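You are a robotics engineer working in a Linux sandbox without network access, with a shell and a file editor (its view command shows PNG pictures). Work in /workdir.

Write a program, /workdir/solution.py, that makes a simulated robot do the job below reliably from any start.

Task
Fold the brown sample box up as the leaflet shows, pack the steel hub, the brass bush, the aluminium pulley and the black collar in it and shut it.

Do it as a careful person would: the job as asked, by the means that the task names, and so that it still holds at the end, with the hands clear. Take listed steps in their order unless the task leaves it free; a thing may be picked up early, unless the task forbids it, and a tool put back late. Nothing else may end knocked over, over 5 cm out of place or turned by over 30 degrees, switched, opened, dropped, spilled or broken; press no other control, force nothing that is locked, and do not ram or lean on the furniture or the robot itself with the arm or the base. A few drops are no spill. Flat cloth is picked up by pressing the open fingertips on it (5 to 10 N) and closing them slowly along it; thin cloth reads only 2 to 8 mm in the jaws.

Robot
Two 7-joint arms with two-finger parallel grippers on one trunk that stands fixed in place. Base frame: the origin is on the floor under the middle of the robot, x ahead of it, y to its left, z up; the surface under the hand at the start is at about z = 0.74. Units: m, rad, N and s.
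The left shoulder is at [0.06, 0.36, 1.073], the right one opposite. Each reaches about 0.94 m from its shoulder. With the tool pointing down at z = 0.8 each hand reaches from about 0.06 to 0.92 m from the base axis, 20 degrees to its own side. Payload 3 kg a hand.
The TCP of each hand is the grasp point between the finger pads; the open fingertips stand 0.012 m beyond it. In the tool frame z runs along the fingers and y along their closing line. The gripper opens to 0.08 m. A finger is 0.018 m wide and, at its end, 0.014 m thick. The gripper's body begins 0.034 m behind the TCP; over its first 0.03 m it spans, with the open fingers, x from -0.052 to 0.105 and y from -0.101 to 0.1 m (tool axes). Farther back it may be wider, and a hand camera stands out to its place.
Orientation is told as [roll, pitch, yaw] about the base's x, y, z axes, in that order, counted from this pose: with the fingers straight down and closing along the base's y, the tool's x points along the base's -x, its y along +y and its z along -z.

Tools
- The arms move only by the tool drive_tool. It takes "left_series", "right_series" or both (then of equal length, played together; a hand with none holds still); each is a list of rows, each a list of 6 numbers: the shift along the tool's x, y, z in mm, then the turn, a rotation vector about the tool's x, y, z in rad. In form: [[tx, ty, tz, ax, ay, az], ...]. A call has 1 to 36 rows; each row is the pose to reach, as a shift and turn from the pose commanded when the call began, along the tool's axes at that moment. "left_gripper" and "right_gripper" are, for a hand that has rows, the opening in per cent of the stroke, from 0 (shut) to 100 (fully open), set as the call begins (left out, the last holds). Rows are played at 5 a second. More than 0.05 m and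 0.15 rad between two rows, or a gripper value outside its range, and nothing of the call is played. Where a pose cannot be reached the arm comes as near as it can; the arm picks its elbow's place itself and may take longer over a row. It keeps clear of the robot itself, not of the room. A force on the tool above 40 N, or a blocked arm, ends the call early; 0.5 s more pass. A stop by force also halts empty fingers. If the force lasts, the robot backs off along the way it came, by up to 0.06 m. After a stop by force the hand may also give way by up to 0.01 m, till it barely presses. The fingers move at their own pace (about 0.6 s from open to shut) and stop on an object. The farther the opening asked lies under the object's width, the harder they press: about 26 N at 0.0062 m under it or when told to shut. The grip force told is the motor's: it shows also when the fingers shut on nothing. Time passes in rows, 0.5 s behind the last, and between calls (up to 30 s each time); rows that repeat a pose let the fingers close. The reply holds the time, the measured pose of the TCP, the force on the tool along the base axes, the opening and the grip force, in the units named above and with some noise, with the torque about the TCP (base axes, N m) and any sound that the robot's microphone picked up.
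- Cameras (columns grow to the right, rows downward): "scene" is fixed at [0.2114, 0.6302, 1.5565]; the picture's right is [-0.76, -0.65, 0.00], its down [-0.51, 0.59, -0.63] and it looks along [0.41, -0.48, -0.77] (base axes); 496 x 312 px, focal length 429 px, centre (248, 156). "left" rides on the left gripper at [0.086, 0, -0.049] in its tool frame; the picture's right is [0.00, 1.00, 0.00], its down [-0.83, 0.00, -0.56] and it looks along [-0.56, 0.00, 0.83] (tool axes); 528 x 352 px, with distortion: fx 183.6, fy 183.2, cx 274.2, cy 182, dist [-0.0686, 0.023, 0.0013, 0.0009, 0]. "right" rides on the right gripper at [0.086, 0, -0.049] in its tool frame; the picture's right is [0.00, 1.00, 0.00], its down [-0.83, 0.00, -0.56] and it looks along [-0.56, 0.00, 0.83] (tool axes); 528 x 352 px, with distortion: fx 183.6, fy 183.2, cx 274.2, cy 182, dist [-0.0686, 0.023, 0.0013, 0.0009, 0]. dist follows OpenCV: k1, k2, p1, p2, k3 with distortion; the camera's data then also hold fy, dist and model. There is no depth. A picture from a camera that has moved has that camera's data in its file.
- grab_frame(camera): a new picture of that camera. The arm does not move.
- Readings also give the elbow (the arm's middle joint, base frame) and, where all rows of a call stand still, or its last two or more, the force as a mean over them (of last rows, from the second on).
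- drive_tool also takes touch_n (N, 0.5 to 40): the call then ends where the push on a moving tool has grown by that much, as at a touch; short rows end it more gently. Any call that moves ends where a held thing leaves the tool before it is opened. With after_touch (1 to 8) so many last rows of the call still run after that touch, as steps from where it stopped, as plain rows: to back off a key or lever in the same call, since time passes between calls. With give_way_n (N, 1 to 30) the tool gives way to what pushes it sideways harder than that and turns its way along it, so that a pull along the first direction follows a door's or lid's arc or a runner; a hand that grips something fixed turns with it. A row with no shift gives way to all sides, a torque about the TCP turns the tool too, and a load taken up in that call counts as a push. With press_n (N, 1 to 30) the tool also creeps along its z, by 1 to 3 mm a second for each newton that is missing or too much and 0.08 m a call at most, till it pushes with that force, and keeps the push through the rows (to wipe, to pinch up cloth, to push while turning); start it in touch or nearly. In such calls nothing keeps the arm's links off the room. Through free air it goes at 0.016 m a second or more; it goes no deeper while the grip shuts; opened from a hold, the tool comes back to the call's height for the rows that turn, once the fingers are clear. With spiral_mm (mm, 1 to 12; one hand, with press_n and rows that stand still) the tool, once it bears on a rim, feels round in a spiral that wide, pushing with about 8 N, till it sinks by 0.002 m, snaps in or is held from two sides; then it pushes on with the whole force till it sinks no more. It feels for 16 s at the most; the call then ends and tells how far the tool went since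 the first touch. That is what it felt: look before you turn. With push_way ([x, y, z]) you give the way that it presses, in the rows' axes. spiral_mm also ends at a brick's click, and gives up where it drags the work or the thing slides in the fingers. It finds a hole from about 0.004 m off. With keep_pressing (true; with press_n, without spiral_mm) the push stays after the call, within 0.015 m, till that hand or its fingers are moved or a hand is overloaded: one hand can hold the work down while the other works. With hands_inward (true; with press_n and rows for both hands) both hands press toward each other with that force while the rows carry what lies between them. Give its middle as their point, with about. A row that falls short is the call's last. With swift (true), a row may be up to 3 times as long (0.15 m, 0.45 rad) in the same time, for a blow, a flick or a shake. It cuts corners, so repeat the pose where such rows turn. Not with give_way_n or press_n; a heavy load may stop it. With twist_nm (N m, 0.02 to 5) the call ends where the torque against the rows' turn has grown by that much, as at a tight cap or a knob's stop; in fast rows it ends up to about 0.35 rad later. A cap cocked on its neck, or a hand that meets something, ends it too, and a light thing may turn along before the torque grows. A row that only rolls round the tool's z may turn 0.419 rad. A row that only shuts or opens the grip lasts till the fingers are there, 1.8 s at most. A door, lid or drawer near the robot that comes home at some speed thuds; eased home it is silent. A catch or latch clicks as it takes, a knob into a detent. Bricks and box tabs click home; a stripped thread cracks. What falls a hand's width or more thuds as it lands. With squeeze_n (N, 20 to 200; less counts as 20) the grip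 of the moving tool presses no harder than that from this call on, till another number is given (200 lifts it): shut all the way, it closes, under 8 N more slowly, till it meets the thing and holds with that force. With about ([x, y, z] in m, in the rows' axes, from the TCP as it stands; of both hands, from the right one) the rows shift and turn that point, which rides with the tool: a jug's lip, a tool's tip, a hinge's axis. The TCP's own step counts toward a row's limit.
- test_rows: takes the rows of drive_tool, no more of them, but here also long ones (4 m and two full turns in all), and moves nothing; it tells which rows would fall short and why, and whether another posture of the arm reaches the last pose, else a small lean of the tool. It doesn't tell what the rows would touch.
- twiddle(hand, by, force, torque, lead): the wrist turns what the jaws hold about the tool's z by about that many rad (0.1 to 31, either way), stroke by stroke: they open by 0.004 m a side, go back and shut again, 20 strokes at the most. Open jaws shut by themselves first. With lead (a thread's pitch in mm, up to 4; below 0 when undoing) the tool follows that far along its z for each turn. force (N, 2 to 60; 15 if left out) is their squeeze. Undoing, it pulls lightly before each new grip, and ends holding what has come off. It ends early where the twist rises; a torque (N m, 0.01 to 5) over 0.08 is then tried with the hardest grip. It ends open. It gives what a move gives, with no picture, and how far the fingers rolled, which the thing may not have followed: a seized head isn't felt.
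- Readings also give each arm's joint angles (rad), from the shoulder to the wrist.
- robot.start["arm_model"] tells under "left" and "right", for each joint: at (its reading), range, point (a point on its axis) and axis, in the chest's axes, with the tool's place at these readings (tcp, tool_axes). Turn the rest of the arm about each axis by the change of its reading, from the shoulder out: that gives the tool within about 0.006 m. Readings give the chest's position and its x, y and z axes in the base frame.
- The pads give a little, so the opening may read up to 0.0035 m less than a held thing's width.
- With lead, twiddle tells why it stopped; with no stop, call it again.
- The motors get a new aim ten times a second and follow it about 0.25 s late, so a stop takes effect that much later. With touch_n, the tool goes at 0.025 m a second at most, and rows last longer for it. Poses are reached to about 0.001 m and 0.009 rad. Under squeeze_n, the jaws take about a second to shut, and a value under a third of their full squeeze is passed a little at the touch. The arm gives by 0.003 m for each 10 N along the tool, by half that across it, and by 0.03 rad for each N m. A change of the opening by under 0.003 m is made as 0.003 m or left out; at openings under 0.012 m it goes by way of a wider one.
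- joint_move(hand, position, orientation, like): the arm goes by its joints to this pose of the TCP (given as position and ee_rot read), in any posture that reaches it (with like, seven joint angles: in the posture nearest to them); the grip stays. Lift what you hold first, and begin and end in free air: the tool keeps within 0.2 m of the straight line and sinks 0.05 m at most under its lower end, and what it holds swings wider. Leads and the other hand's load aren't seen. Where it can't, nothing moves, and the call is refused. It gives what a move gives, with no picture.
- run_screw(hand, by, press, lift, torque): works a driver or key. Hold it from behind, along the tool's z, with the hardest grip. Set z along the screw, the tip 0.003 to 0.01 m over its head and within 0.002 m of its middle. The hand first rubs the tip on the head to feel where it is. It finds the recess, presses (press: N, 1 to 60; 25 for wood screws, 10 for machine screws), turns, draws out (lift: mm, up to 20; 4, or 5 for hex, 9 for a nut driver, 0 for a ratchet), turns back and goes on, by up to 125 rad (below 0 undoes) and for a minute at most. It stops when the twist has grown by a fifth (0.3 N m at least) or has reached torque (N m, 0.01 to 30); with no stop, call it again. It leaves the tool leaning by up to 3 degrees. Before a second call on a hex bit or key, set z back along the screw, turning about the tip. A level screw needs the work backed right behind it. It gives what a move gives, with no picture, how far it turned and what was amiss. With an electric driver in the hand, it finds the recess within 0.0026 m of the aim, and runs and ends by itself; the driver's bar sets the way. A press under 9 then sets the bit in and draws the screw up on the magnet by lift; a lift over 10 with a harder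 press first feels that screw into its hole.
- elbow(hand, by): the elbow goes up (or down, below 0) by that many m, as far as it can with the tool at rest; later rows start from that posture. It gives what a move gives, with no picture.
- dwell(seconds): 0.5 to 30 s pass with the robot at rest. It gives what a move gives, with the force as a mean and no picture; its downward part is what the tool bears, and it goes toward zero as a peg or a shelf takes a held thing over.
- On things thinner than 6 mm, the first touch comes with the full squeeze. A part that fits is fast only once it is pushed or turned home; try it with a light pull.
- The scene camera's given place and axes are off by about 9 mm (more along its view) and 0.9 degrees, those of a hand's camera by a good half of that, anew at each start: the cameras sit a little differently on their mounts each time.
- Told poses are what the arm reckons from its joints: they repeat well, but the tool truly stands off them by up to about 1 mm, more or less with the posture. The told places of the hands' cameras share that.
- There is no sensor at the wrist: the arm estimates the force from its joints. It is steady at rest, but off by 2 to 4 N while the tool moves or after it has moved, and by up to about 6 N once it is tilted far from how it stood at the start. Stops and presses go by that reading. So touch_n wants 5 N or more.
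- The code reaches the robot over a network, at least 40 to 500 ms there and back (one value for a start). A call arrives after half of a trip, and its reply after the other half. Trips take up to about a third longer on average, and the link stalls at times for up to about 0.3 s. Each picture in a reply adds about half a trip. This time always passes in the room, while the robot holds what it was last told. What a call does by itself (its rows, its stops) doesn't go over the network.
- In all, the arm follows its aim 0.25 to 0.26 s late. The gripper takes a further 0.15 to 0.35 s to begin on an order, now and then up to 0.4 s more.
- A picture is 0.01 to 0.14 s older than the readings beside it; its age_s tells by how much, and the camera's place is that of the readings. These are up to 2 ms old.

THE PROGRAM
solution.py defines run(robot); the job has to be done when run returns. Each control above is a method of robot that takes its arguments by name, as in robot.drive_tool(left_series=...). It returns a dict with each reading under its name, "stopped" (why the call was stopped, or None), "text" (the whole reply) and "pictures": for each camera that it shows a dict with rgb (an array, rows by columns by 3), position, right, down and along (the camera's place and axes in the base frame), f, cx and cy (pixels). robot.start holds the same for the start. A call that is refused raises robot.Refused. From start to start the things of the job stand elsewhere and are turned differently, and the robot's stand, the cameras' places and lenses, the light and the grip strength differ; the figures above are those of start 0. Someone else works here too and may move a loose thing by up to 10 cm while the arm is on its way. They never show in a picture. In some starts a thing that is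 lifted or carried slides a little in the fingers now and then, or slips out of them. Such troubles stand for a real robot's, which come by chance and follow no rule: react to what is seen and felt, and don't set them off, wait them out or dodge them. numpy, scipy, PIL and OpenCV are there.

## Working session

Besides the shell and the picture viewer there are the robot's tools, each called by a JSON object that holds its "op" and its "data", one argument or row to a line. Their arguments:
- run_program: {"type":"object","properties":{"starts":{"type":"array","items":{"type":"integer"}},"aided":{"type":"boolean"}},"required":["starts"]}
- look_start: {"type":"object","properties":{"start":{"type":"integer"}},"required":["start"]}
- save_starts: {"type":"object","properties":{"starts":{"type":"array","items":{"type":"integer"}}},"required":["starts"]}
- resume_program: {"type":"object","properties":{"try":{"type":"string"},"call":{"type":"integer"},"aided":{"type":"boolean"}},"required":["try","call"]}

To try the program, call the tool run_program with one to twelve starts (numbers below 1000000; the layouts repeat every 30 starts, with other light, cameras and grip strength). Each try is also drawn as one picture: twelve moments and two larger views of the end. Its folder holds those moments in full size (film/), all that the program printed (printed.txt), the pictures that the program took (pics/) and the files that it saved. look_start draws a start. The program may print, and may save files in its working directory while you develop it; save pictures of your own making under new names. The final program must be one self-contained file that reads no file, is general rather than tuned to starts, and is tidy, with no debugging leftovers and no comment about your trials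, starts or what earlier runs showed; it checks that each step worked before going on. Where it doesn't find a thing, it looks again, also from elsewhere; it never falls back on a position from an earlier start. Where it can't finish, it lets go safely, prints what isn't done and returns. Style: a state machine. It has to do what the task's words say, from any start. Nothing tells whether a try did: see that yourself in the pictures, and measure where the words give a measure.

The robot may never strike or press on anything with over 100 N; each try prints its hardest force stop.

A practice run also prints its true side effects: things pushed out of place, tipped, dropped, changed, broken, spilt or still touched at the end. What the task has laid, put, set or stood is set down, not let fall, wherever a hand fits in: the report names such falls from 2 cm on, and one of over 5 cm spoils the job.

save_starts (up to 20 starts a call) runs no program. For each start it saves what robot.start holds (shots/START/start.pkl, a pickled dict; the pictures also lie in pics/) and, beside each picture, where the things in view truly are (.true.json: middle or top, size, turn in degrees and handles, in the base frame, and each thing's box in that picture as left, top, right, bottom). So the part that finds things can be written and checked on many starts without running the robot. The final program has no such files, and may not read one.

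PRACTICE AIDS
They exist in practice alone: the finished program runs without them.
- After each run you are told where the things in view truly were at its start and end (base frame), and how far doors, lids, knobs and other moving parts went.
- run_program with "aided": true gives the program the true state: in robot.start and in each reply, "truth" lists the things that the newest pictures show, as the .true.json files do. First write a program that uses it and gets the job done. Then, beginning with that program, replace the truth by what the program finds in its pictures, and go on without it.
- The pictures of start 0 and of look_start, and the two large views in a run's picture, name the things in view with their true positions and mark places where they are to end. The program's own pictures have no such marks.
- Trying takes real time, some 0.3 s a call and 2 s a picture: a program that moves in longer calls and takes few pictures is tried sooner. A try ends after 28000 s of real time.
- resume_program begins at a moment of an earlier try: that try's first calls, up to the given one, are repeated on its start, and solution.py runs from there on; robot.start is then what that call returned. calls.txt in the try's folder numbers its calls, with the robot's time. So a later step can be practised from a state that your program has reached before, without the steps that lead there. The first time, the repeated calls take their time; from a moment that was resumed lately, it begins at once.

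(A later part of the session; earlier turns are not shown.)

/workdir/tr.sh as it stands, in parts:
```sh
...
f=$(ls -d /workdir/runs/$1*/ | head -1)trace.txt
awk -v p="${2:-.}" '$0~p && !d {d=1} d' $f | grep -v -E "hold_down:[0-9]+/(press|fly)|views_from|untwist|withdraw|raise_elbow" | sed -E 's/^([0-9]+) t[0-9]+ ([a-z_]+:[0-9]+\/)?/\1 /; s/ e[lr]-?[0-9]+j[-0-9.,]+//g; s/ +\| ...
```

```bash
cd /workdir; for s in 1 2 5 6 9 10 14 17 20 21; do echo "=== $s"; grep -n -E '^!!|STOP' runs/101_start$s/trace.txt | cut -c1-230; done
```

```text
=== 1
323:329 t865 lock_front:1602/roll_front:1143 R(-1.4,-65.5,23.7)F(1,1,-0)w26 | Lf91 Rf91 In95  STOP stopped in row 3 (right hand): the held thing left the tool; the commanded pose is now the measured one
328:334 t876 lock_front:1603/press_front:1155 R(-1.4,-71.4,12.2)F(-1,3,1)w14 |   STOP stopped in row 6 (right hand): the held thing left the tool; the commanded pose is now the measured one
329:335 t877 lock_front:1603/press_front:1155 R(-1.3,-72.9,12.2)F(0,1,-2)w10 | Top57 In121  STOP stopped in row 1 (right hand): the held thing left the tool; the commanded pose is now the measured one
338:344 t896 lock_front:1603/press_front:1155 R(-1.5,-73.3,12.7)F(1,3,-1)w9 | Top57 In122  STOP stopped in row 4 (right hand): the held thing left the tool; the commanded pose is now the measured one
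343:349 t905 lock_front:1603/press_front:1155 R(-1.0,-72.2,12.5)F(-1,1,2)w11 | Top55  STOP stopped in row 5 (right hand): the held thing left the tool; the commanded pose is now the measured one
346:352 t910 lock_front:1603/press_front:1155 R(-1.7,-73.5,12.7)F(1,2,-1)w9 | Top57 In122  STOP stopped in row 5 (right hand): the held thing left the tool; the commanded pose is now the measured one
349:355 t914 lock_front:1603/press_front:1155 R(-1.5,-73.6,12.5)F(1,2,-3)w9 | Top57 In122  STOP stopped in row 4 (right hand): the held thing left the tool; the commanded pose is now the measured one
356:!! Setback while locking the inner wall: the left hand fell short
478:!! Setback while folding the flap: the flap stands at 37 degrees
493:!! Setback while folding the back wall up: the front wall was not gripped
506:!! Setback while folding the back wall up: the front wall was not gripped
561:!! Setback while folding the back wall up: the aluminium pulley could not be gripped
565:!! Not done: folding the back wall up, packing the parts, shutting the lid
=== 2
294:308 t779 press_front:1161/press:726 R(-2.0,-72.8,13.0)F(-1,1,0)w10 |   STOP stopped in row 1 (right hand): the held thing left the tool; the commanded pose is now the measured one
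328:!! Setback while locking the inner wall: the front stands at 51 degrees
346:360 t888 lock_front:1602/roll_front:1140 R(-0.5,-66.7,48.8)F(1,-1,4)w44 | Lf88 F49 Top48 In73  STOP stopped in row 3 (right hand): the force on the tool passed its limit at 61 N (the readings are from after the
347:!! Setback while locking the inner wall: stopped in row 3 (right hand): the force on the tool passed its limit at 61 N (the readings are from after the stop); the commanded pose is now the measured one
366:379 t933 lock_front:1602/roll_front:1140 R(-1.7,-64.6,50.2)F(-1,-1,5)w37 | Lf93 Rf92 F56 Top49 In72  STOP stopped in row 2 (right hand): the force on the tool passed its limit at 58 N (the readings are from after the
367:!! Setback while locking the inner wall: stopped in row 2 (right hand): the force on the tool passed its limit at 58 N (the readings are from after the stop); the commanded pose is now the measured one
373:!! Not done: locking the inner wall, folding the wings, folding the flap, folding the back wall up, packing the parts, shutting the lid
=== 5
304:325 t800 lock_front:1602/roll_front:1143 R(-1.2,-65.3,22.1)F(0,0,1)w27 | Lf90 Rf89 F88 Top56 In95  STOP stopped in row 3 (right hand): the held thing left the tool; the commanded pose is now the measured one
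307:328 t804 lock_front:1602/roll_front:1143 R(-0.9,-72.9,20.0)F(-1,1,-1)w9 | F90 Top60 In119  STOP stopped in row 4 (right hand): the held thing left the tool; the commanded pose is now the measured one
310:331 t808 lock_front:1603/press_front:1155 R(-1.5,-72.2,13.0)F(-1,1,2)w11 | F90 Top57 In120  STOP stopped in row 5 (right hand): the held thing left the tool; the commanded pose is now the measured one
322:343 t827 press_front:1161/press:728 R(-1.2,-72.9,10.0)F(0,0,-0)w10 | Lid0  STOP stopped in row 6 (right hand): the held thing left the tool; the commanded pose is now the measured one
330:351 t839 press_front:1161/press:728 R(-0.5,-72.5,11.6)F(-0,1,-0)w10 |   STOP stopped in row 5 (right hand): the held thing left the tool; the commanded pose is now the measured one
340:361 t856 press_front:1161/press:734 R(-1.4,-73.3,7.2)F(1,-0,-0)w10 | Top80 In100 heard: click, click STOP stopped in row 2 (right hand): the held thing left the tool; the commanded pose is now the measured one
347:!! Setback while locking the inner wall: the left hand fell short
=== 6
54:55 t86 park:1450/fly:676 R(-75.1,507.5,35.3)F(-0,-1,-0)w2 |   STOP stopped in row 4 (right hand): the held thing left the tool; the commanded pose is now the measured one
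55:!! Setback while laying the blank ready: stopped in row 4 (right hand): the held thing left the tool; the commanded pose is now the measured one
429:438 t1020 lock_front:1602/roll_front:1143 R(-1.4,-70.0,20.8)F(1,0,1)w17 | In108  STOP stopped in row 3 (right hand): the held thing left the tool; the commanded pose is now the measured one
675:687 t1620 take:1408/grasp:1422 R(78.7,-136.4,16.1)F(1,0,-0)w29 |   STOP stopped in row 4 (right hand): the held thing left the tool; the commanded pose is now the measured one
676:!! Setback while packing the parts: stopped in row 4 (right hand): the held thing left the tool; the commanded pose is now the measured one
677:688 t1621 run:1298/withdraw:1311 R(78.6,-136.5,16.0)F(1,0,-0)w29 |   STOP stopped in row 3 (right hand): the force on the tool changed by as much as was asked; the commanded pose now l
774:!! Setback while shutting the lid: the left and right hand could not get to its place
=== 9
380:398 t1055 lock_front:1602/roll_front:1143 R(-1.9,-65.6,22.1)F(0,0,1)w28 | Lf89 Rf89 F88 In96  STOP stopped in row 4 (right hand): the held thing left the tool; the commanded pose is now the measured one
383:401 t1059 lock_front:1602/roll_front:1143 R(-1.7,-73.4,19.0)F(-1,0,-0)w9 | F90 Top59 In120  STOP stopped in row 4 (right hand): the held thing left the tool; the commanded pose is now the measured one
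386:404 t1064 lock_front:1603/press_front:1155 R(-1.5,-71.3,13.2)F(0,-0,0)w14 |   STOP stopped in row 4 (right hand): the held thing left the tool; the commanded pose is now the measured one
391:409 t1073 press_front:1161/press:734 R(-1.7,-73.1,8.6)F(-1,1,1)w10 | Top62 In117  STOP stopped in row 1 (right hand): the held thing left the tool; the commanded pose is now the measured one
657:674 t1801 take:1408/grasp:1422 R(311.1,36.2,14.9)F(-1,-1,-1)w37 |   STOP stopped in row 5 (right hand): the held thing left the tool; the commanded pose is now the measured one
658:!! Setback while packing the parts: stopped in row 5 (right hand): the held thing left the tool; the commanded pose is now the measured one
659:675 t1803 run:1298/withdraw:1311 R(311.3,36.5,14.7)F(-1,-1,0)w29 |   STOP stopped in row 3 (right hand): the force on the tool changed by as much as was asked; the commanded pose now l
755:!! Setback while shutting the lid: the left and right hand could not get to its place
805:801 t2110 views_from_above:1337/rise:722 R(0.8,-41.7,121.9)F(1,-1,-1)w80 |   STOP stopped in row 1 (left hand): the force on the tool passed its limit at 40 N (the readings are from after the 
806:!! Setback while shutting the lid: stopped in row 1 (left hand): the force on the tool passed its limit at 40 N (the readings are from after the stop); the commanded pose is now the measured one
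=== 10
378:397 t909 lock_front:1602/roll_front:1143 R(-2.0,-64.4,23.0)F(-2,1,2)w28 | Lf92 Rf92 In91  STOP stopped in row 5 (right hand): the held thing left the tool; the commanded pose is now the measured one
381:400 t912 lock_front:1602/roll_front:1143 R(-1.2,-71.1,19.6)F(-0,2,1)w15 | In111  STOP stopped in row 3 (right hand): the held thing left the tool; the commanded pose is now the measured one
384:403 t917 lock_front:1603/press_front:1155 R(-1.8,-73.0,13.1)F(-3,2,4)w10 | Top57 In120  STOP stopped in row 4 (right hand): the held thing left the tool; the commanded pose is now the measured one
403:!! Setback while locking the inner wall: the left hand fell short
=== 14
203:!! Setback while folding the sides up: the right side stands at -1 degrees
380:391 t950 lock_front:1602/roll_front:1143 R(-1.4,-64.4,23.6)F(-2,-2,0)w28 | Ls87 Lf92 Rf92 In89  STOP stopped in row 5 (right hand): the held thing left the tool; the commanded pose is now the measured one
424:!! Setback while locking the inner wall: the left hand fell short
673:!! Setback while packing the parts: the left and right hand could not get to its place
692:!! Setback while shutting the lid: the left and right hand could not get to its place
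701:!! Setback while shutting the lid: the left hand could not get to its place
708:!! Setback while shutting the lid: the left hand could not get to its place
710:!! Not done: shutting the lid
=== 17
343:350 t845 lock_front:1603/press_front:1155 R(-0.3,-73.1,15.9)F(-0,2,2)w9 | F90 In108  STOP stopped in row 4 (right hand): the held thing left the tool; the commanded pose is now the measured one
552:559 t1373 pack_part:1492/rise:722 R(194.0,127.1,65.4)F(-1,2,0)w1 |   STOP stopped in row 5 (right hand): the held thing left the tool; the commanded pose is now the measured one
553:!! Setback while packing the parts: stopped in row 5 (right hand): the held thing left the tool; the commanded pose is now the measured one
602:599 t1448 pack_part:1492/rise:722 R(175.2,37.0,67.9)F(0,3,0)w0 |   STOP stopped in row 5 (right hand): the held thing left the tool; the commanded pose is now the measured one
603:!! Setback while packing the parts: stopped in row 5 (right hand): the held thing left the tool; the commanded pose is now the measured one
=== 20
136:!! Setback while folding the sides up: the edge of the card was not felt
317:328 t760 lock_front:1602/roll_front:1143 R(-1.2,-66.9,20.3)F(-1,1,2)w22 | Lf90 Rf90 F89 Top55 In104  STOP stopped in row 3 (right hand): the held thing left the tool; the commanded pose is now the measured one
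323:334 t770 press_front:1161/press:728 R(0.4,-71.8,9.6)F(-3,1,2)w10 |   STOP stopped in row 12 (right hand): the held thing left the tool; the commanded pose is now the measured one
592:!! Setback while packing the parts: the left and right hand could not get to its place
658:651 t1498 views_from_above:1337/rise:722 R(-0.1,-41.2,115.4)F(-3,0,-0)w80 |   STOP stopped in row 1 (right hand): the force on the tool passed its limit at 40 N (the readings are from after the
659:!! Setback while shutting the lid: stopped in row 1 (right hand): the force on the tool passed its limit at 40 N (the readings are from after the stop); the commanded pose is now the measured one
=== 21
310:318 t764 lock_front:1602/roll_front:1143 R(-3.1,-70.2,20.4)F(0,2,3)w16 | F90 In114  STOP stopped in row 3 (right hand): the held thing left the tool; the commanded pose is now the measured one
312:320 t766 lock_front:1603/press_front:1154 R(-3.3,-70.4,17.2)F(-1,2,1)w14 | In118  STOP stopped in row 3 (right hand): the held thing left the tool; the commanded pose is now the measured one
314:322 t769 lock_front:1603/press_front:1155 R(-3.2,-72.7,13.7)F(-1,2,3)w10 | Top57 In121  STOP stopped in row 5 (right hand): the held thing left the tool; the commanded pose is now the measured one
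381:!! Setback while folding the wings: the edge of the card was not felt
409:!! Setback while folding the wings: the edge of the card was not felt
438:!! Setback while folding the wings: the edge of the card was not felt
444:!! Not done: folding the wings, folding the flap, folding the back wall up, packing the parts, shutting the lid
```

```bash
cd /workdir; sed -n 312,372p runs/101_start1/trace.txt | sed -E 's/^([0-9]+) t[0-9]+ ([a-z_]+:[0-9]+\/)?/\1 /; s/\(the readings.*//' | cut -c1-220
```

```text
318 fly:676 L(-0.4,160.3,30.2)F(1,0,0)w80 |  
319 press:726 L(-0.1,160.4,7.6)F(0,1,1)w80 |  
320 press:728 L(0.0,160.3,3.2)F(-2,1,8)w80 |  
321 press:734 L(0.0,160.3,3.2)F(-5,1,14)w80 |  
322 press:734 L(0.0,160.3,3.1)F(-6,1,17)w80 |  
323 roll_front:1136 R(-0.5,-198.8,56.8)F(1,1,-1)w47 |  
324 roll_front:1137 R(-1.6,-73.3,72.6)F(1,-2,0)w47 | Lf102 Rf101 F92 Top57 In9 B3 
325 roll_front:1138 R(-1.4,-66.0,55.8)F(-2,-3,6)w47 | In30 B-0 
326 roll_front:1139 R(-1.6,-61.9,40.0)F(-0,1,4)w47 | Lf95 Rf95 Top54 In61 
327 roll_front:1140 R(-2.0,-58.8,39.7)F(0,1,2)w38 | Lf94 Rf94 F90 Top57 
328 roll_front:1141 R(-1.3,-60.3,25.4)F(1,-4,10)w34 | Ls86 In82 
329 roll_front:1143 R(-1.4,-65.5,23.7)F(1,1,-0)w26 | Lf91 Rf91 In95  STOP stopped in row 3 (right hand): the held thing left the tool; the commanded pose is now the measured one
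330 roll_front:1143 R(-1.6,-65.8,21.3)F(2,2,2)w27 | Lf90 Rf90 F88 Top58 
331 roll_front:1143 R(-0.8,-68.7,20.2)F(0,1,2)w20 | Top56 In106 
332 roll_front:1143 R(-1.6,-70.7,20.0)F(-0,0,-1)w14 | F90 Top55 In115 
333 press_front:1154 R(-1.5,-71.1,14.2)F(-0,1,3)w14 | In118 
334 press_front:1155 R(-1.4,-71.4,12.2)F(-1,3,1)w14 |   STOP stopped in row 6 (right hand): the held thing left the tool; the commanded pose is now the measured one
335 press_front:1155 R(-1.3,-72.9,12.2)F(0,1,-2)w10 | Top57 In121  STOP stopped in row 1 (right hand): the held thing left the tool; the commanded pose is now the measured one
336 press_front:1155 R(-1.6,-72.7,12.3)F(2,0,-0)w10 | Top56 
337 press_front:1154 R(-1.4,-70.8,12.8)F(1,2,-1)w14 | Top53 In119 
338 press_front:1155 R(-1.9,-73.1,12.6)F(-0,2,-1)w9 | Top58 In121 
339 press_front:1154 R(-1.0,-71.1,13.6)F(0,-1,-1)w15 | Top53 In118 
340 press_front:1155 R(-1.0,-73.3,12.2)F(0,-1,-1)w9 | Top58 In121 
341 press_front:1154 R(-1.1,-71.2,13.3)F(-0,3,-2)w14 | Top52 
342 press_front:1155 R(-1.5,-73.5,12.7)F(2,3,2)w9 | Top58 
343 press_front:1154 R(-1.2,-70.8,13.1)F(1,3,-2)w14 | Top51 
344 press_front:1155 R(-1.5,-73.3,12.7)F(1,3,-1)w9 | Top57 In122  STOP stopped in row 4 (right hand): the held thing left the tool; the commanded pose is now the measured one
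345 press_front:1155 R(-1.6,-73.6,12.7)F(1,3,-1)w9 | Top58 In121 
346 press_front:1154 R(-1.2,-71.4,12.8)F(-0,0,-2)w14 | Top52 In120 
347 press_front:1155 R(-1.5,-72.5,12.5)F(-0,3,0)w11 | Top56 
348 press_front:1154 R(-1.1,-70.7,13.6)F(1,-0,0)w14 | Top50 In121 
349 press_front:1155 R(-1.0,-72.2,12.5)F(-1,1,2)w11 | Top55  STOP stopped in row 5 (right hand): the held thing left the tool; the commanded pose is now the measured one
350 press_front:1155 R(-1.0,-72.4,12.4)F(-0,-0,-2)w11 |  
351 press_front:1154 R(-1.6,-70.9,13.3)F(1,1,-2)w14 | Top50 
352 press_front:1155 R(-1.7,-73.5,12.7)F(1,2,-1)w9 | Top57 In122  STOP stopped in row 5 (right hand): the held thing left the tool; the commanded pose is now the measured one
353 press_front:1155 R(-1.5,-73.5,12.6)F(1,2,-2)w9 | Top58 In121 
354 press_front:1154 R(-1.6,-71.1,13.2)F(1,1,-0)w14 | Top52 In120 
355 press_front:1155 R(-1.5,-73.6,12.5)F(1,2,-3)w9 | Top57 In122  STOP stopped in row 4 (right hand): the held thing left the tool; the commanded pose is now the measured one
356 press_front:1155 R(-1.4,-73.6,12.4)F(1,2,-2)w9 | Top58 In121 
357 press_front:1154 R(-1.5,-70.6,13.1)F(0,2,-1)w14 | Top51 
358 press_front:1155 R(-1.7,-73.2,12.3)F(0,1,-0)w9 | Top58 
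359 press_front:1164 R(-1.2,-69.2,13.8)F(1,2,-2)w18 | Top51 In115 
360 rise:722 R(-1.3,-60.1,85.6)F(-1,8,-8)w19 | Lb84 Top48 In122 B3 Lid15 
361 rise:722 L(-1.6,170.6,94.7)F(-0,1,0)w80 | Ls88 Rs88 In116 Lid3 
!! Setback while locking the inner wall: the left hand fell short
362 withdraw:1316 R(-1.4,-71.5,87.4)F(-1,1,-1)w48 | Ls85 Lf85 Rf84 Rb84 F52 Top32 In73 B-0 Lid0 
363 withdraw:1317 R(-6.8,-71.5,157.7)F(2,1,-2)w48 |  
364 withdraw:1316 L(-0.7,162.4,94.5)F(-0,1,0)w80 |  
365 withdraw:1317 L(-0.1,162.4,164.9)F(1,-0,1)w80 |  
366 withdraw:1318 L(-25.1,227.5,224.8)F(-0,1,-0)w80 R(17.4,-136.9,218.0)F(-0,2,-1)w48 | Rs85 B-1 Fl1 
# [366] == lock_front Ls85 Rs85 Lf85 Rf84 Lb84 Rb84 F52 Top32 In73
367 fly:676 L(-1.9,261.8,169.5)F(-1,0,-0)w80 R(-1.4,-118.4,170.0)F(1,1,-0)w80 |  
# [369] look err(-0.5,0.4,-0.0) fit0.59 F52+78 Top32-35 In73-73
# [369] == fold_wings Ls85 Rs85 Lf85 Rf84 Lb84 Rb84 F52 Top32 In73
370 fly:676 L(-0.1,259.9,169.6)F(-1,1,-0)w80 R(-1.0,-119.7,169.9)F(3,2,-3)w80 |  
# [372] look err(-0.3,0.7,0.1) fit0.75 Lw0+0 Rw0+1
373 fly:676 L(-218.2,142.5,449.4)F(0,1,0)w80 R(-61.6,-288.9,449.9)F(1,1,-1)w80 er79j-0.1,0.4 |  
374 <lambda>:1722 |  [-0.  -0.6  0.2  2.3  0.1  1.5  0.1] [ 0.4 -0.6  0.1  2.3  0.   1.4  0.4]
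# [376] look err(0.4,0.3,-0.1) fit0.81 
# [376] spots 1 4 4 2
377 fly:676 L(-0.6,287.6,109.5)F(-0,-0,0)w80 | B-0 
```

```bash
cd /workdir; sed -n 262,328p runs/101_start2/trace.txt | sed -E 's/^([0-9]+) t[0-9]+ ([a-z_]+:[0-9]+\/)?/\1 /; s/\(the readings.*//' | cut -c1-160
```

```text
275 slide:960 R(-0.1,-190.6,1.2)F(0,-9,2)w80 |  
276 raise_front:1100 R(-1.4,-190.3,2.6)F(2,-6,2)w80 |  
277 raise_front:1102 R(-0.5,-155.0,69.6)F(-0,-6,3)w80 | F28 Top23 In14 
278 raise_front:1106 R(-0.1,-153.8,62.2)F(2,-4,2)w80 | F30 In11 
279 raise_front:1112 R(-0.6,-130.4,66.0)F(-1,-4,1)w80 | F32 Top44 In13 
280 wait:602 |  
281 raise_front:1112 R(-2.2,-107.3,73.4)F(-0,-4,0)w80 | F57 Top28 In1 B6 Lid1 
282 wait:602 |  
283 raise_front:1114 R(-1.4,-172.0,100.2)F(-1,2,-1)w80 | F30 Top23 B-0 Lid0 
284 rise:722 L(-1.0,157.7,88.1)F(-0,1,-0)w80 |  
285 fly:676 L(-1.4,258.4,170.0)F(-1,1,-1)w80 R(-0.8,-121.7,170.5)F(-1,-1,0)w80 |  
# [287] look err(-0.2,0.5,0.1) fit0.90 F30-2
# [287] == lock_front Ls84 Rs85 Lf84 Rf83 Lb85 Rb86 F30 Top23
288 fly:676 L(-1.2,260.5,169.7)F(-1,0,-1)w80 R(-0.1,-120.0,170.5)F(-1,-1,1)w80 |  
# [290] look err(-0.6,0.7,0.0) fit0.88 F30+1 Top23-18 In1+17
291 fly:676 L(-0.6,161.0,100.2)F(0,1,0)w80 R(-0.4,-204.2,111.9)F(-0,-1,2)w48 |  
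292 fly:676 L(-0.9,160.6,29.7)F(-1,1,0)w80 el63j-0.1,0.4 |  
293 press:726 L(-0.7,160.5,7.4)F(0,-0,0)w80 |  
294 press:728 L(-1.0,160.7,2.9)F(-1,0,2)w80 |  
295 press:734 L(-1.0,160.7,2.8)F(-6,0,16)w80 |  
296 press:734 L(-1.0,160.7,2.7)F(-7,0,18)w80 |  
297 roll_front:1136 R(-0.6,-200.0,56.7)F(-2,-1,1)w48 |  
298 roll_front:1137 R(-1.0,-73.9,73.2)F(-0,-4,2)w48 | Lf105 Rf105 F92 Top56 In10 B3 
299 roll_front:1138 R(-1.3,-66.8,56.6)F(-1,-7,8)w47 | Lf104 Rf104 In30 B-0 
300 roll_front:1139 R(-0.6,-62.5,46.1)F(0,-5,18)w47 | Lf100 Rf100 Top38 In68 
301 roll_front:1140 R(-1.0,-60.0,39.5)F(-0,2,4)w37 | Lf92 Rf92 F89 Top52 In67 
302 roll_front:1141 R(-1.0,-63.3,24.0)F(1,-3,3)w30 | Ls86 Top55 In90 
303 roll_front:1143 R(-2.2,-65.3,21.1)F(-1,2,3)w28 | Lf89 Rf89 F88 In96 
304 roll_front:1143 R(-1.9,-68.3,20.9)F(1,3,0)w21 | F89 In104 
305 roll_front:1143 R(-1.6,-71.1,20.8)F(1,2,-0)w16 | In113 
306 press_front:1154 R(-2.1,-71.4,14.4)F(1,3,2)w16 | F90 In116 
307 press_front:1155 R(-2.1,-73.0,13.3)F(-1,5,1)w10 | Top57 In120 
308 press:726 R(-2.0,-72.8,13.0)F(-1,1,0)w10 |   STOP stopped in row 1 (right hand): the held thing left the tool; the commanded pose is now the measured one
309 press:726 R(-1.9,-72.6,13.0)F(0,1,-0)w10 | In119 
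310 press:728 R(-1.7,-72.8,9.0)F(-0,-0,7)w10 | Top58 
311 press:734 R(-1.8,-72.5,8.6)F(-1,-4,20)w11 | Top62 In116 
312 press:734 R(-1.9,-72.5,8.2)F(-1,-5,23)w11 | Top65 In112 
313 press:734 R(-1.9,-72.5,7.9)F(-2,-6,26)w12 | Top69 In108 
314 press_front:1154 R(-1.5,-70.5,13.7)F(0,-1,-0)w15 | Top62 In110 Lid1 
315 press_front:1155 R(-1.8,-73.2,11.8)F(0,-0,-0)w9 | Top61 In119 
316 press:726 R(-1.7,-73.3,12.4)F(-1,-1,-1)w9 |  
317 press:728 R(-2.1,-73.3,8.6)F(-1,-2,7)w9 | Top62 Lid0 
318 press:734 R(-2.2,-72.6,7.8)F(-1,-2,16)w10 | Top69 In110 
319 press:734 R(-2.3,-72.5,7.7)F(-2,-5,24)w10 |  
320 press_front:1154 R(-2.2,-70.6,13.2)F(-1,0,-0)w15 | Top60 In112 Lid1 
321 press_front:1155 R(-1.8,-71.6,12.4)F(-1,1,0)w13 | In115 
322 press_front:1154 R(-2.0,-71.2,13.6)F(-0,1,0)w14 | Top58 Lid0 
323 press_front:1155 R(-2.2,-71.4,12.2)F(1,1,1)w14 |  
324 press_front:1154 R(-1.9,-70.7,13.6)F(-0,-1,0)w15 | Top57 
325 press_front:1155 R(-1.8,-71.5,12.7)F(-0,1,-2)w14 | Top59 
326 press_front:1154 R(-2.3,-70.7,13.3)F(-1,-1,1)w15 | Top57 In114 
327 press_front:1155 R(-1.9,-73.7,12.4)F(-1,1,0)w11 | Top60 In117 
328 press_front:1154 R(-2.2,-70.8,13.2)F(0,-1,0)w15 | Rb85 Top58 In113 
329 press_front:1155 R(-2.0,-73.7,12.7)F(-2,-3,8)w9 | Top60 In119 
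330 press_front:1154 R(-2.2,-71.3,12.8)F(-2,-2,-0)w13 | Top58 In115 
331 press_front:1155 R(-2.6,-71.5,12.8)F(0,1,1)w13 | Top60 
332 press_front:1154 R(-2.2,-70.8,13.5)F(0,-1,-1)w15 | Top58 In113 
333 press_front:1155 R(-2.4,-73.8,12.7)F(-1,1,-0)w9 | Top61 In119 
334 press_front:1154 R(-2.5,-71.8,12.9)F(-1,-0,-1)w13 | Lb84 Top58 In116 
335 press_front:1155 R(-2.3,-73.5,12.2)F(0,1,0)w9 | Top61 In119 
336 press_front:1164 R(-2.3,-69.6,13.4)F(-0,-0,0)w18 | Top57 In110 
337 rise:722 R(-2.5,-64.9,88.1)F(-1,1,-1)w17 | Lf85 Rf84 F52 Top38 In71 
338 rise:722 L(-1.3,168.4,94.5)F(-0,2,0)w80 | Ls85 Rs86 
339 fly:676 L(-0.9,267.8,177.0)F(-1,1,-0)w80 R(-3.2,-112.3,170.0)F(0,0,0)w80 | B-1 
340 fly:676 L(-2.3,268.0,169.9)F(-1,0,1)w80 |  
# [342] look err(-1.0,0.1,0.1) fit0.88 F52-1
!! Setback while locking the inner wall: the front stands at 51 degrees
```

```bash
cd /workdir; for d in runs/09[0-9]_* runs/10*; do f=$d/trace.txt; [ -f $f ] || continue; n=$(grep -c 'press_front.*press:' $f); [ $n -gt 0 ] || continue; echo "== $d: $(awk '/== lock_front/{d=1} /== fold_wings/{d=0} d' $f | grep -E 'press_front:[0-9]+/press:' | grep -v 'F([-0-9]*,[-0-9]*,-\?[0-9])w' | sed -E 's/^.*R\([-0-9.]+,([-0-9.]+),([-0-9.]+)\)F\([-0-9]+,([-0-9]+),([-0-9]+)\)w([0-9]+)[^|]*\| */[y\1 z\2 f\3,\4 w\5 /; s/heard: click, click/CC/; s/heard: click/C/; s/ *STOP.*//; s/$/]/' | tr '\n' ' ' | cut -c1-330)"; done
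```

```text
== runs/091_start13: [y-68.6 z21.8 f2,23 w20 ] [y-68.5 z21.7 f-2,35 w19 Top92 In68 ] 
== runs/092_start13: 
== runs/093_start13: [y-73.1 z19.9 f-5,18 w9 ] [y-72.9 z18.2 f-7,29 w9 Top60 In119 ] 
== runs/094_start13: [y-71.7 z9.2 f-2,19 w12 Top62 In114 ] [y-71.9 z8.6 f-4,24 w13 Top68 In107 ] [y-71.8 z8.4 f-4,25 w13 Top69 In106 ] 
== runs/095_start13: [y-72.0 z9.9 f-2,10 w12 Top56 ] [y-71.6 z9.7 f-5,19 w12 Top58 In118 ] [y-71.7 z9.4 f-7,26 w12 Top62 In114 ] [y-72.4 z9.1 f-4,18 w10 Top66 In113 ] [y-72.8 z7.4 f-2,20 w11 ] [y-72.5 z7.4 f-4,25 w11 ] [y-72.5 z7.4 f-4,25 w11 ] 
== runs/097_start13: 
== runs/098_start13: 
== runs/099_start2: [y-73.3 z8.8 f-5,18 w10 In119 ] [y-73.1 z8.5 f-7,23 w10 Top63 In116 ] [y-72.9 z8.0 f-8,24 w10 Top68 In112 ] [y-73.1 z7.6 f-6,23 w10 Top72 In107 ] [y-72.9 z7.3 f-5,14 w10 ] [y-72.7 z7.2 f-6,23 w10 ] [y-72.6 z6.9 f-6,26 w11 ] 
== runs/099_start21: [y-73.1 z8.7 f-3,19 w10 Top62 In117 ] [y-72.8 z8.1 f-4,24 w10 Top69 In110 ] [y-72.8 z8.0 f-5,24 w10 Top71 In108 ] [y-72.5 z7.8 f-4,17 w11 Top74 In105 ] [y-72.2 z6.9 f-6,21 w12 Top81 In98 CC] [y-72.0 z6.9 f-6,28 w12 ] 
== runs/099_start6: [y-72.7 z7.0 f-4,14 w11 Top80 In99 CC] [y-72.4 z6.9 f-4,23 w12 ] [y-72.2 z6.8 f-5,25 w12 Top81 In98 ] 
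== runs/101_start10: [y-73.7 z8.5 f-3,16 w10 ] [y-73.3 z8.1 f-5,22 w10 Top66 In113 ] [y-73.2 z7.7 f-6,24 w10 Top70 In109 ] [y-73.2 z7.6 f-6,24 w10 ] [y-72.5 z7.4 f-3,14 w11 Top73 In106 ] [y-73.1 z6.9 f-3,18 w11 Top77 In102 ] [y-73.0 z6.5 f-4,23 w12 Top81 In98 CC] [y-72.9 z6.5 f-5,25 w12 ] 
== runs/101_start14: [y-72.4 z8.4 f-5,14 w10 Top65 In113 ] [y-72.1 z8.0 f-8,21 w11 Top69 In108 ] [y-72.1 z8.0 f-10,26 w11 ] [y-72.1 z8.2 f-4,13 w11 Top66 In111 ] [y-71.7 z8.1 f-7,20 w12 Top69 In107 ] [y-71.6 z8.1 f-8,25 w12 ] [y-72.0 z8.5 f-4,14 w11 Top66 In111 ] [y-71.8 z8.2 f-7,22 w11 Top69 In108 ] [y-71.7 z8.1 f-9,26 w11 ] [y-72.8 z8.3 f-7,14 w10
== runs/101_start17: [y-72.6 z8.5 f-3,17 w10 Top69 In110 ] [y-72.7 z8.2 f-5,21 w10 ] [y-72.7 z8.2 f-5,25 w10 ] [y-73.0 z8.2 f-1,15 w10 Top72 In108 ] [y-72.5 z7.4 f-4,21 w10 Top76 In102 ] [y-72.4 z7.0 f-5,23 w10 Top80 In99 ] [y-72.3 z7.0 f-5,24 w10 CC] 
== runs/101_start2: [y-72.5 z8.6 f-4,20 w11 Top62 In116 ] [y-72.5 z8.2 f-5,23 w11 Top65 In112 ] [y-72.5 z7.9 f-6,26 w12 Top69 In108 ] [y-72.6 z7.8 f-2,16 w10 Top69 In110 ] [y-72.5 z7.7 f-5,24 w10 ] 
== runs/101_start20: [y-71.4 z9.4 f-3,19 w10 Top61 In117 ] [y-71.3 z9.2 f-4,21 w11 Top64 In114 ] [y-71.3 z8.5 f-5,25 w11 Top70 In108 ] [y-72.2 z8.7 f-4,16 w10 Top66 In113 ] [y-72.1 z8.3 f-6,22 w10 Top73 In106 ] [y-72.0 z7.9 f-7,24 w10 Top77 In102 ] [y-72.3 z7.5 f-4,15 w9 ] [y-72.2 z7.5 f-5,23 w9 ] [y-72.2 z7.4 f-6,25 w9 ] 
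== runs/101_start21: [y-72.8 z8.8 f-3,21 w10 Top61 In118 ] [y-72.9 z8.5 f-3,23 w10 Top64 In115 ] [y-72.9 z8.0 f-5,26 w10 Top68 In110 ] [y-72.6 z8.4 f-3,18 w10 Top65 In114 Lid0 ] [y-72.7 z7.9 f-4,25 w10 Top71 In108 ] [y-72.2 z7.8 f-3,18 w11 Top73 In106 ] [y-72.1 z7.1 f-5,24 w11 Top77 In102 ] [y-72.1 z7.0 f-4,23 w11 ] [y-72.1 z6.7 f-4,26 w12 Top81 In9
== runs/101_start5: [y-72.5 z9.0 f-5,16 w11 Top59 In118 ] [y-72.5 z8.5 f-5,22 w11 Top64 In114 ] [y-72.3 z8.1 f-6,25 w11 Top68 In109 ] [y-72.3 z8.4 f-3,15 w10 Top66 In112 ] [y-72.1 z8.3 f-5,20 w10 Top69 In109 ] [y-72.3 z8.3 f-7,25 w11 ] [y-72.5 z8.3 f-5,16 w10 F90 Top67 In111 ] [y-72.6 z8.2 f-4,20 w10 Top69 In110 ] [y-72.6 z8.2 f-7,25 w10 ] [y-72.5 
== runs/101_start6: [y-72.8 z8.9 f-5,16 w10 In118 ] [y-72.8 z8.4 f-6,22 w11 Top66 In112 ] [y-72.7 z8.0 f-7,25 w11 Top70 In108 ] [y-72.8 z8.4 f-5,17 w10 Top64 In114 ] [y-72.5 z8.1 f-5,23 w11 Top68 In110 ] [y-72.6 z8.1 f-6,25 w11 Top69 In109 ] [y-73.1 z8.5 f-5,16 w11 Top66 In112 ] [y-72.6 z8.2 f-6,23 w11 Top69 In109 ] [y-72.5 z8.2 f-7,25 w11 ] [y-72.
== runs/101_start9: [y-73.0 z8.8 f-4,14 w10 Top60 In118 ] [y-72.5 z7.8 f-4,23 w11 Top69 In109 ] [y-72.7 z7.8 f-5,26 w11 ] [y-73.1 z8.6 f-5,15 w9 Top63 In117 ] [y-72.8 z6.5 f-3,20 w10 Top80 In99 CC] [y-72.7 z6.4 f-5,27 w10 ] 
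```

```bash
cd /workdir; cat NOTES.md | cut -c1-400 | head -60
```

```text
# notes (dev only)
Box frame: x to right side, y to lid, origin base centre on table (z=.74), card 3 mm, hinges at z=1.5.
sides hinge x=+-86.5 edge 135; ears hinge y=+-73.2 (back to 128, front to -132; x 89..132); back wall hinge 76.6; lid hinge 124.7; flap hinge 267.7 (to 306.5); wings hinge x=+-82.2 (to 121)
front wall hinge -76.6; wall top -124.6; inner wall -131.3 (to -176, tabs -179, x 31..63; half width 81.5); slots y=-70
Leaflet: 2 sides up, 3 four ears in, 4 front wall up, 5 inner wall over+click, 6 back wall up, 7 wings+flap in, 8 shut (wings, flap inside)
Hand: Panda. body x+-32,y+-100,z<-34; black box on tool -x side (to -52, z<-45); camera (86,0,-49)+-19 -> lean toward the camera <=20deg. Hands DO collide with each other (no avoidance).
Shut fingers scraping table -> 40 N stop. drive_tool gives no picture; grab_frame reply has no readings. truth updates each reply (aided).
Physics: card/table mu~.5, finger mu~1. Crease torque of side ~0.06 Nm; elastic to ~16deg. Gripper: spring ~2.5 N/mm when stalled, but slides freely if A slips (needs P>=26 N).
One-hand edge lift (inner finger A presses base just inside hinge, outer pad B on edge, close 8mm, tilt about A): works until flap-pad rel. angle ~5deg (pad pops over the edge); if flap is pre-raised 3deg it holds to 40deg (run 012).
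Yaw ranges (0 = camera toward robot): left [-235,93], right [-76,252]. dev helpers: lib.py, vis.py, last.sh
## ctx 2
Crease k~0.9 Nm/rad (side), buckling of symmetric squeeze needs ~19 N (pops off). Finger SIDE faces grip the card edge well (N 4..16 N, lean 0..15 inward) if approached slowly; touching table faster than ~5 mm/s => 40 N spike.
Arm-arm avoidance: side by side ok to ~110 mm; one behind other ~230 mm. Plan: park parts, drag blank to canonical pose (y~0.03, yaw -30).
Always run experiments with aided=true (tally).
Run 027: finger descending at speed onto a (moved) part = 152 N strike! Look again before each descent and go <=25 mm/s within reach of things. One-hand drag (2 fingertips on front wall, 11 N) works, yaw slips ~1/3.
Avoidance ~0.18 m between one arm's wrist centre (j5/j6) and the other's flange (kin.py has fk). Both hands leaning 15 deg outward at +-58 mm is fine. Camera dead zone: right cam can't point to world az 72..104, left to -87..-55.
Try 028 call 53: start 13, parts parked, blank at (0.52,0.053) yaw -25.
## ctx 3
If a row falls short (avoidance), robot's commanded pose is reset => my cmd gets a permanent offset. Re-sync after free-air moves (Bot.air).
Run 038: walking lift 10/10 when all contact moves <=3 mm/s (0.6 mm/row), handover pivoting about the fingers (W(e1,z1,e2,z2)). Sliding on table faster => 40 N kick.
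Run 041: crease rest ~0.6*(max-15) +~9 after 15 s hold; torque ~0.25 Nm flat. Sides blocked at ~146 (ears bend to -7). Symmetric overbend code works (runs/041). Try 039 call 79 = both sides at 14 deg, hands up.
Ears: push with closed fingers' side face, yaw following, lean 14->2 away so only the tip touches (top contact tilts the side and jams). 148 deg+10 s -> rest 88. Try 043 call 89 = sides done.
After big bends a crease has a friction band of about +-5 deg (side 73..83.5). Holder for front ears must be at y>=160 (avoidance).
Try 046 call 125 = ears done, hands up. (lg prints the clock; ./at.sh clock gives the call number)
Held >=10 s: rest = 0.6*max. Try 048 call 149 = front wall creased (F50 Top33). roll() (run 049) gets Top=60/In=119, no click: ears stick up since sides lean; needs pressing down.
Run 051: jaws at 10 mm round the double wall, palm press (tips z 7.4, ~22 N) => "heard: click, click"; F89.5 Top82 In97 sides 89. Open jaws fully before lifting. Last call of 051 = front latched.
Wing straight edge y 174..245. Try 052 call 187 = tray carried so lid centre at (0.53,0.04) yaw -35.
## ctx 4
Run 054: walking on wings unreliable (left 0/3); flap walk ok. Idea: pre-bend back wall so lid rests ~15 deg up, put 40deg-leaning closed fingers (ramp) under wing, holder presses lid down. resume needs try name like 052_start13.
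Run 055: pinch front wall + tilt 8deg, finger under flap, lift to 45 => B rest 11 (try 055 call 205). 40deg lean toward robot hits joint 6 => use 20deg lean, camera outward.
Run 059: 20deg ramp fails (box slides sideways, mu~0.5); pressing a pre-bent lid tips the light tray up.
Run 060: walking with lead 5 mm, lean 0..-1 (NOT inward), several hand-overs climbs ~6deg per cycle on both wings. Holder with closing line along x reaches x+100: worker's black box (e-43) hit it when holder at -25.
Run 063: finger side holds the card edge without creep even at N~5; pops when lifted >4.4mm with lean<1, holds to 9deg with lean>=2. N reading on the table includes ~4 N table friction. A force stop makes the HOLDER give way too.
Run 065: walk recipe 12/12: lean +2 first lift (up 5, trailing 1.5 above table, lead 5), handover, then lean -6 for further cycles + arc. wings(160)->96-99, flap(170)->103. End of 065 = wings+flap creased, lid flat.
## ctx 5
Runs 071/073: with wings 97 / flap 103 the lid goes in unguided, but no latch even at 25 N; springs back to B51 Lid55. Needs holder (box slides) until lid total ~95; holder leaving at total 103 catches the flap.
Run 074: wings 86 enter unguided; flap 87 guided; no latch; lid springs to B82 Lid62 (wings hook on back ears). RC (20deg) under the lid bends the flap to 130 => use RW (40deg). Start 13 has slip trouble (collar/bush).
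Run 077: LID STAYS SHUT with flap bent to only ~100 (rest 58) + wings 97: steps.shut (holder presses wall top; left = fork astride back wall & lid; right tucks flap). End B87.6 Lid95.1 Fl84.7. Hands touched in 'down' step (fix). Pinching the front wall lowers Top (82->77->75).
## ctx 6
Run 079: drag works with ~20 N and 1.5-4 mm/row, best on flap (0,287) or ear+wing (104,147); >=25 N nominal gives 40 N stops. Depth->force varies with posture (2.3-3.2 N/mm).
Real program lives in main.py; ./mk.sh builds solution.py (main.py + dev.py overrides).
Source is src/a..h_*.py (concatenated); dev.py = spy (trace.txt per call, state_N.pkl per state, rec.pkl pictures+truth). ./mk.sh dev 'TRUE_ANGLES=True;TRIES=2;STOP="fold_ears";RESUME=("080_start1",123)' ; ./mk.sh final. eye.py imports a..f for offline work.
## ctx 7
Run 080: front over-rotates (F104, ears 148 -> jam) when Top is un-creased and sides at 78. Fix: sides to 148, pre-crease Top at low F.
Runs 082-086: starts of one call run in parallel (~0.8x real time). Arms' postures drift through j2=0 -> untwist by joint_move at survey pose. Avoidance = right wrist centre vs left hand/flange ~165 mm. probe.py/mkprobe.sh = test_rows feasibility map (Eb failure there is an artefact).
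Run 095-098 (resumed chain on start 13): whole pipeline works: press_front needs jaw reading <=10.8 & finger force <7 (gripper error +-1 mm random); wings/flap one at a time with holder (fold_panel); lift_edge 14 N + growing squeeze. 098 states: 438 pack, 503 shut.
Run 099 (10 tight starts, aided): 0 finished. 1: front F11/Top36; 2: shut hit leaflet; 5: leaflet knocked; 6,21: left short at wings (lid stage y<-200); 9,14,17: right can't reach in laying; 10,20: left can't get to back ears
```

```bash
cd /workdir; show(){ sed -n $2p runs/101_start$1/trace.txt | sed -E 's/^([0-9]+) t[0-9]+ /\1 /; s/\(the readings.*//' | cut -c1-${3:-260}; echo; }; show 14 655,710
```

```text
   brass bush -> [ 776. -112.   74.]
659 pack_part:1492/rise:722 R(208.8,133.4,68.6)F(0,-2,-3)w31 |  
   brass bush -> [ 724. -208.   74.]
660 pack:1646/pack_part:1495 R(205.8,23.9,68.1)F(0,-2,-2)w31 |  
   brass bush -> [ 579. -131.   74.]
661 pack_part:1496/fly:676 R(40.7,25.4,68.2)F(0,-1,-1)w31 er70j0.9,-0.5 |  
   brass bush -> [ 579. -131.   24.]
662 pack_part:1497/put:1431 R(40.5,25.1,18.5)F(1,-3,-1)w31 |  
   brass bush -> [ 580. -131.   14.]
663 pack_part:1497/put:1432 R(40.5,25.6,7.8)F(-1,-2,1)w31 |  
664 put:1434/grip:715 R(40.4,25.5,6.9)F(-2,-1,-0)w37 |  
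665 pack_part:1497/put:1435 R(40.4,25.8,31.8)F(-1,-3,-0)w37 |  
666 put:1436/rise:722 R(40.5,25.4,98.7)F(-1,-2,-0)w37 |  
667 look:1358/rise:722 R(40.2,25.8,178.5)F(-1,-3,-0)w37 |  
668 views_from:1333/fly:676 L(-140.1,77.9,227.2)F(-3,-1,-1)w80 R(66.4,29.1,181.7)F(-1,-2,-2)w80 |  arm can: row 10 (row 10: the arm would meet the other arm; short by 0.021 m and 0.017 rad) [ 0.4  0.1  0.4  2.3 -0.   0.8  0.4] [ 0.9  0.3 -0.5  2.1  0.2  0.8 -1
669 views_from:1333/fly:676 L(-137.2,72.7,222.3)F(-2,0,1)w80 R(72.1,29.9,182.5)F(-1,-3,-0)w80 |  the arm can: row 1 (row 1: the arm would meet the other arm; short by 0.004 m and 0.0 rad) [ 0.4  0.1  0.4  2.2 -0.   0.8  0.4] [ 0.8  0.3 -0.5  2.   0.2  0.8 -1.4
670 views_from:1333/fly:676 L(-134.3,69.9,218.3)F(-2,1,1)w80 R(77.0,30.9,183.7)F(1,-1,1)w80 |  the arm can: row 1 (row 1: the arm would meet the other arm; short by 0.004 m and 0.0 rad) [ 0.4  0.1  0.4  2.2 -0.1  0.8  0.4] [ 0.8  0.3 -0.5  2.   0.2  0.8 -1.5]
671 views_from:1333/fly:676 L(-132.2,65.5,214.0)F(-2,0,0)w80 R(83.1,31.3,185.0)F(-0,-2,1)w80 |  the arm can: row 1 (row 1: the arm would meet the other arm; short by 0.004 m and 0.0 rad) [ 0.4  0.1  0.4  2.2 -0.1  0.8  0.4] [ 0.8  0.4 -0.5  2.   0.2  0.8 -1.7]
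!! Setback while packing the parts: the left and right hand could not get to its place
672 run:1298/withdraw:1316 R(82.8,31.4,183.9)F(-1,-2,-0)w80 |  
673 run:1298/withdraw:1317 R(82.5,30.7,254.5)F(-2,-1,0)w80 |  
674 run:1298/withdraw:1318 L(-163.7,127.2,273.8)F(-1,1,0)w80 R(114.5,-31.2,313.9)F(-0,-1,-2)w80 |  
# [674] == pack Ls89 Rs89 Lf90 Rf90 Lb85 Rb85 F90 Top81 In98 B42 Lw93 Rw94 Fl59
675 views_from:1333/fly:676 L(-115.4,41.0,189.4)F(-2,-1,0)w80 R(124.3,36.9,189.0)F(-1,-3,-2)w80 | B44 
# [677] look err(0.6,-0.7,-0.2) fit0.60 B44-1
678 pack:1637/fly:676 L(-287.0,297.8,451.1)F(-2,-1,-1)w80 | B42 
679 views_from:1333/fly:676 R(0.5,20.0,129.8)F(0,-2,0)w80 er60j1.1,-0.6 |  
# [680] part in box steel hub [1.2 0.7]
# [680] part in box aluminium pulley [0.4 0.6]
# [680] part in box brass bush [-0.4 -0.5]
# [680] part in box black collar [-64.7 126.9]
# [680] == shut Ls89 Rs89 Lf90 Rf90 Lb85 Rb85 F90 Top81 In98 B42 Lw93 Rw94 Fl59
681 look:1358/rise:722 R(-0.0,19.2,177.1)F(-1,-1,-1)w80 |  
682 views_from:1333/fly:676 L(-170.2,117.3,268.3)F(-2,0,-1)w80 R(29.0,24.2,180.4)F(-1,-1,0)w80 |  e arm can: row 8 (row 8: the arm would meet the other arm; short by 0.012 m and 0.017 rad) [ 0.3 -0.1  0.4  2.3  0.1  0.9  0.3] [ 1.1  0.3 -0.7  2.2  0.2  0.8 -1.
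683 views_from:1333/fly:676 L(-148.5,84.6,236.1)F(-3,-0,-0)w80 R(57.6,27.7,183.0)F(-1,-2,2)w80 |  e arm can: row 3 (row 3: the arm would meet the other arm; short by 0.022 m and 0.035 rad) [ 0.3  0.   0.4  2.3 -0.   0.8  0.4] [ 1.   0.3 -0.6  2.1  0.2  0.8 -1.
684 views_from:1333/fly:676 L(-142.8,76.6,227.2)F(-1,-0,-2)w80 R(65.0,29.7,184.1)F(-0,-1,-1)w80 |  the arm can: row 1 (row 1: the arm would meet the other arm; short by 0.004 m and 0.0 rad) [ 0.3  0.1  0.4  2.3 -0.   0.8  0.4] [ 0.9  0.3 -0.6  2.1  0.2  0.8 -1
685 views_from:1333/fly:676 L(-141.7,73.7,224.6)F(-2,-1,-2)w80 R(71.9,30.2,185.2)F(-0,-2,-0)w80 |  e arm can: row 1 (row 1: the arm would meet the other arm; short by 0.011 m and 0.017 rad) [ 0.4  0.1  0.4  2.3 -0.   0.8  0.4] [ 0.9  0.3 -0.5  2.   0.2  0.8 -1
!! Setback while shutting the lid: the left and right hand could not get to its place
686 run:1298/withdraw:1316 R(71.9,30.2,184.8)F(0,-2,-1)w80 |  
687 run:1298/withdraw:1317 R(71.7,30.5,254.5)F(0,-3,-0)w80 |  
688 run:1298/withdraw:1318 L(-174.1,136.3,285.1)F(-3,0,-0)w80 R(103.5,-31.2,315.0)F(-2,0,0)w80 | B44 
# [688] == shut Ls89 Rs89 Lf90 Rf90 Lb85 Rb85 F90 Top81 In98 B44 Lw93 Rw94 Fl59
689 views_from:1333/fly:676 L(-120.8,44.0,194.4)F(-1,1,-1)w80 R(121.3,39.0,189.1)F(-2,-3,1)w80 |  the arm can: row 6 (row 6: the arm would meet the other arm; short by 0.006 m and 0.0 rad) [ 0.4  0.2  0.4  2.2 -0.1  0.8  0.4] [ 0.8  0.4 -0.5  1.9  0.3  0.9 -2.
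690 views_from:1333/fly:676 L(-120.9,44.3,194.5)F(-1,1,-1)w80 |  the arm can: row 1 (row 1: the arm would meet the other arm; short by 0.006 m and 0.0 rad) [ 0.4  0.2  0.4  2.2 -0.1  0.8  0.4] [ 0.8  0.4 -0.5  1.9  0.3  0.9 -2.5]
691 views_from:1333/fly:676 L(-120.9,44.3,194.5)F(-1,1,-1)w80 |  the arm can: row 1 (row 1: the arm would meet the other arm; short by 0.007 m and 0.0 rad) [ 0.4  0.2  0.4  2.2 -0.1  0.8  0.4] [ 0.8  0.4 -0.5  1.9  0.3  0.9 -2.5]
692 views_from:1333/fly:676 L(-120.9,44.3,194.5)F(-1,1,-1)w80 |  the arm can: row 1 (row 1: the arm would meet the other arm; short by 0.007 m and 0.0 rad) [ 0.4  0.2  0.4  2.2 -0.1  0.8  0.4] [ 0.8  0.4 -0.5  1.9  0.3  0.9 -2.5]
!! Setback while shutting the lid: the left hand could not get to its place
693 run:1298/withdraw:1318 L(-152.9,106.6,254.1)F(-1,2,0)w80 R(152.2,-23.6,249.3)F(-2,-2,-1)w80 |  
# [693] == shut Ls89 Rs89 Lf90 Rf90 Lb85 Rb85 F90 Top81 In98 B44 Lw93 Rw94 Fl59
694 views_from:1333/fly:676 L(-121.6,44.1,193.7)F(-2,1,-1)w80 R(120.7,38.7,188.9)F(0,-2,-2)w80 |  the arm can: row 3 (row 3: the arm would meet the other arm; short by 0.007 m and 0.0 rad) [ 0.4  0.2  0.4  2.2 -0.1  0.8  0.4] [ 0.8  0.4 -0.5  1.9  0.3  0.9 -2.
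695 views_from:1333/fly:676 L(-121.7,44.2,194.0)F(-2,1,-1)w80 |  the arm can: row 1 (row 1: the arm would meet the other arm; short by 0.006 m and 0.0 rad) [ 0.4  0.2  0.4  2.2 -0.1  0.8  0.4] [ 0.8  0.4 -0.5  1.9  0.3  0.9 -2.5]
696 views_from:1333/fly:676 L(-121.7,44.2,194.0)F(-2,1,-1)w80 |  the arm can: row 1 (row 1: the arm would meet the other arm; short by 0.007 m and 0.0 rad) [ 0.4  0.2  0.4  2.2 -0.1  0.8  0.4] [ 0.8  0.4 -0.5  1.9  0.3  0.9 -2.5]
697 views_from:1333/fly:676 L(-121.7,44.2,194.0)F(-2,1,-1)w80 |  the arm can: row 1 (row 1: the arm would meet the other arm; short by 0.007 m and 0.0 rad) [ 0.4  0.2  0.4  2.2 -0.1  0.8  0.4] [ 0.8  0.4 -0.5  1.9  0.3  0.9 -2.5]
!! Setback while shutting the lid: the left hand could not get to its place
698 run:1298/withdraw:1318 L(-154.1,106.8,254.4)F(-3,-1,-2)w80 R(152.4,-23.7,249.4)F(-1,-1,-1)w80 |  
!! Not done: shutting the lid
```

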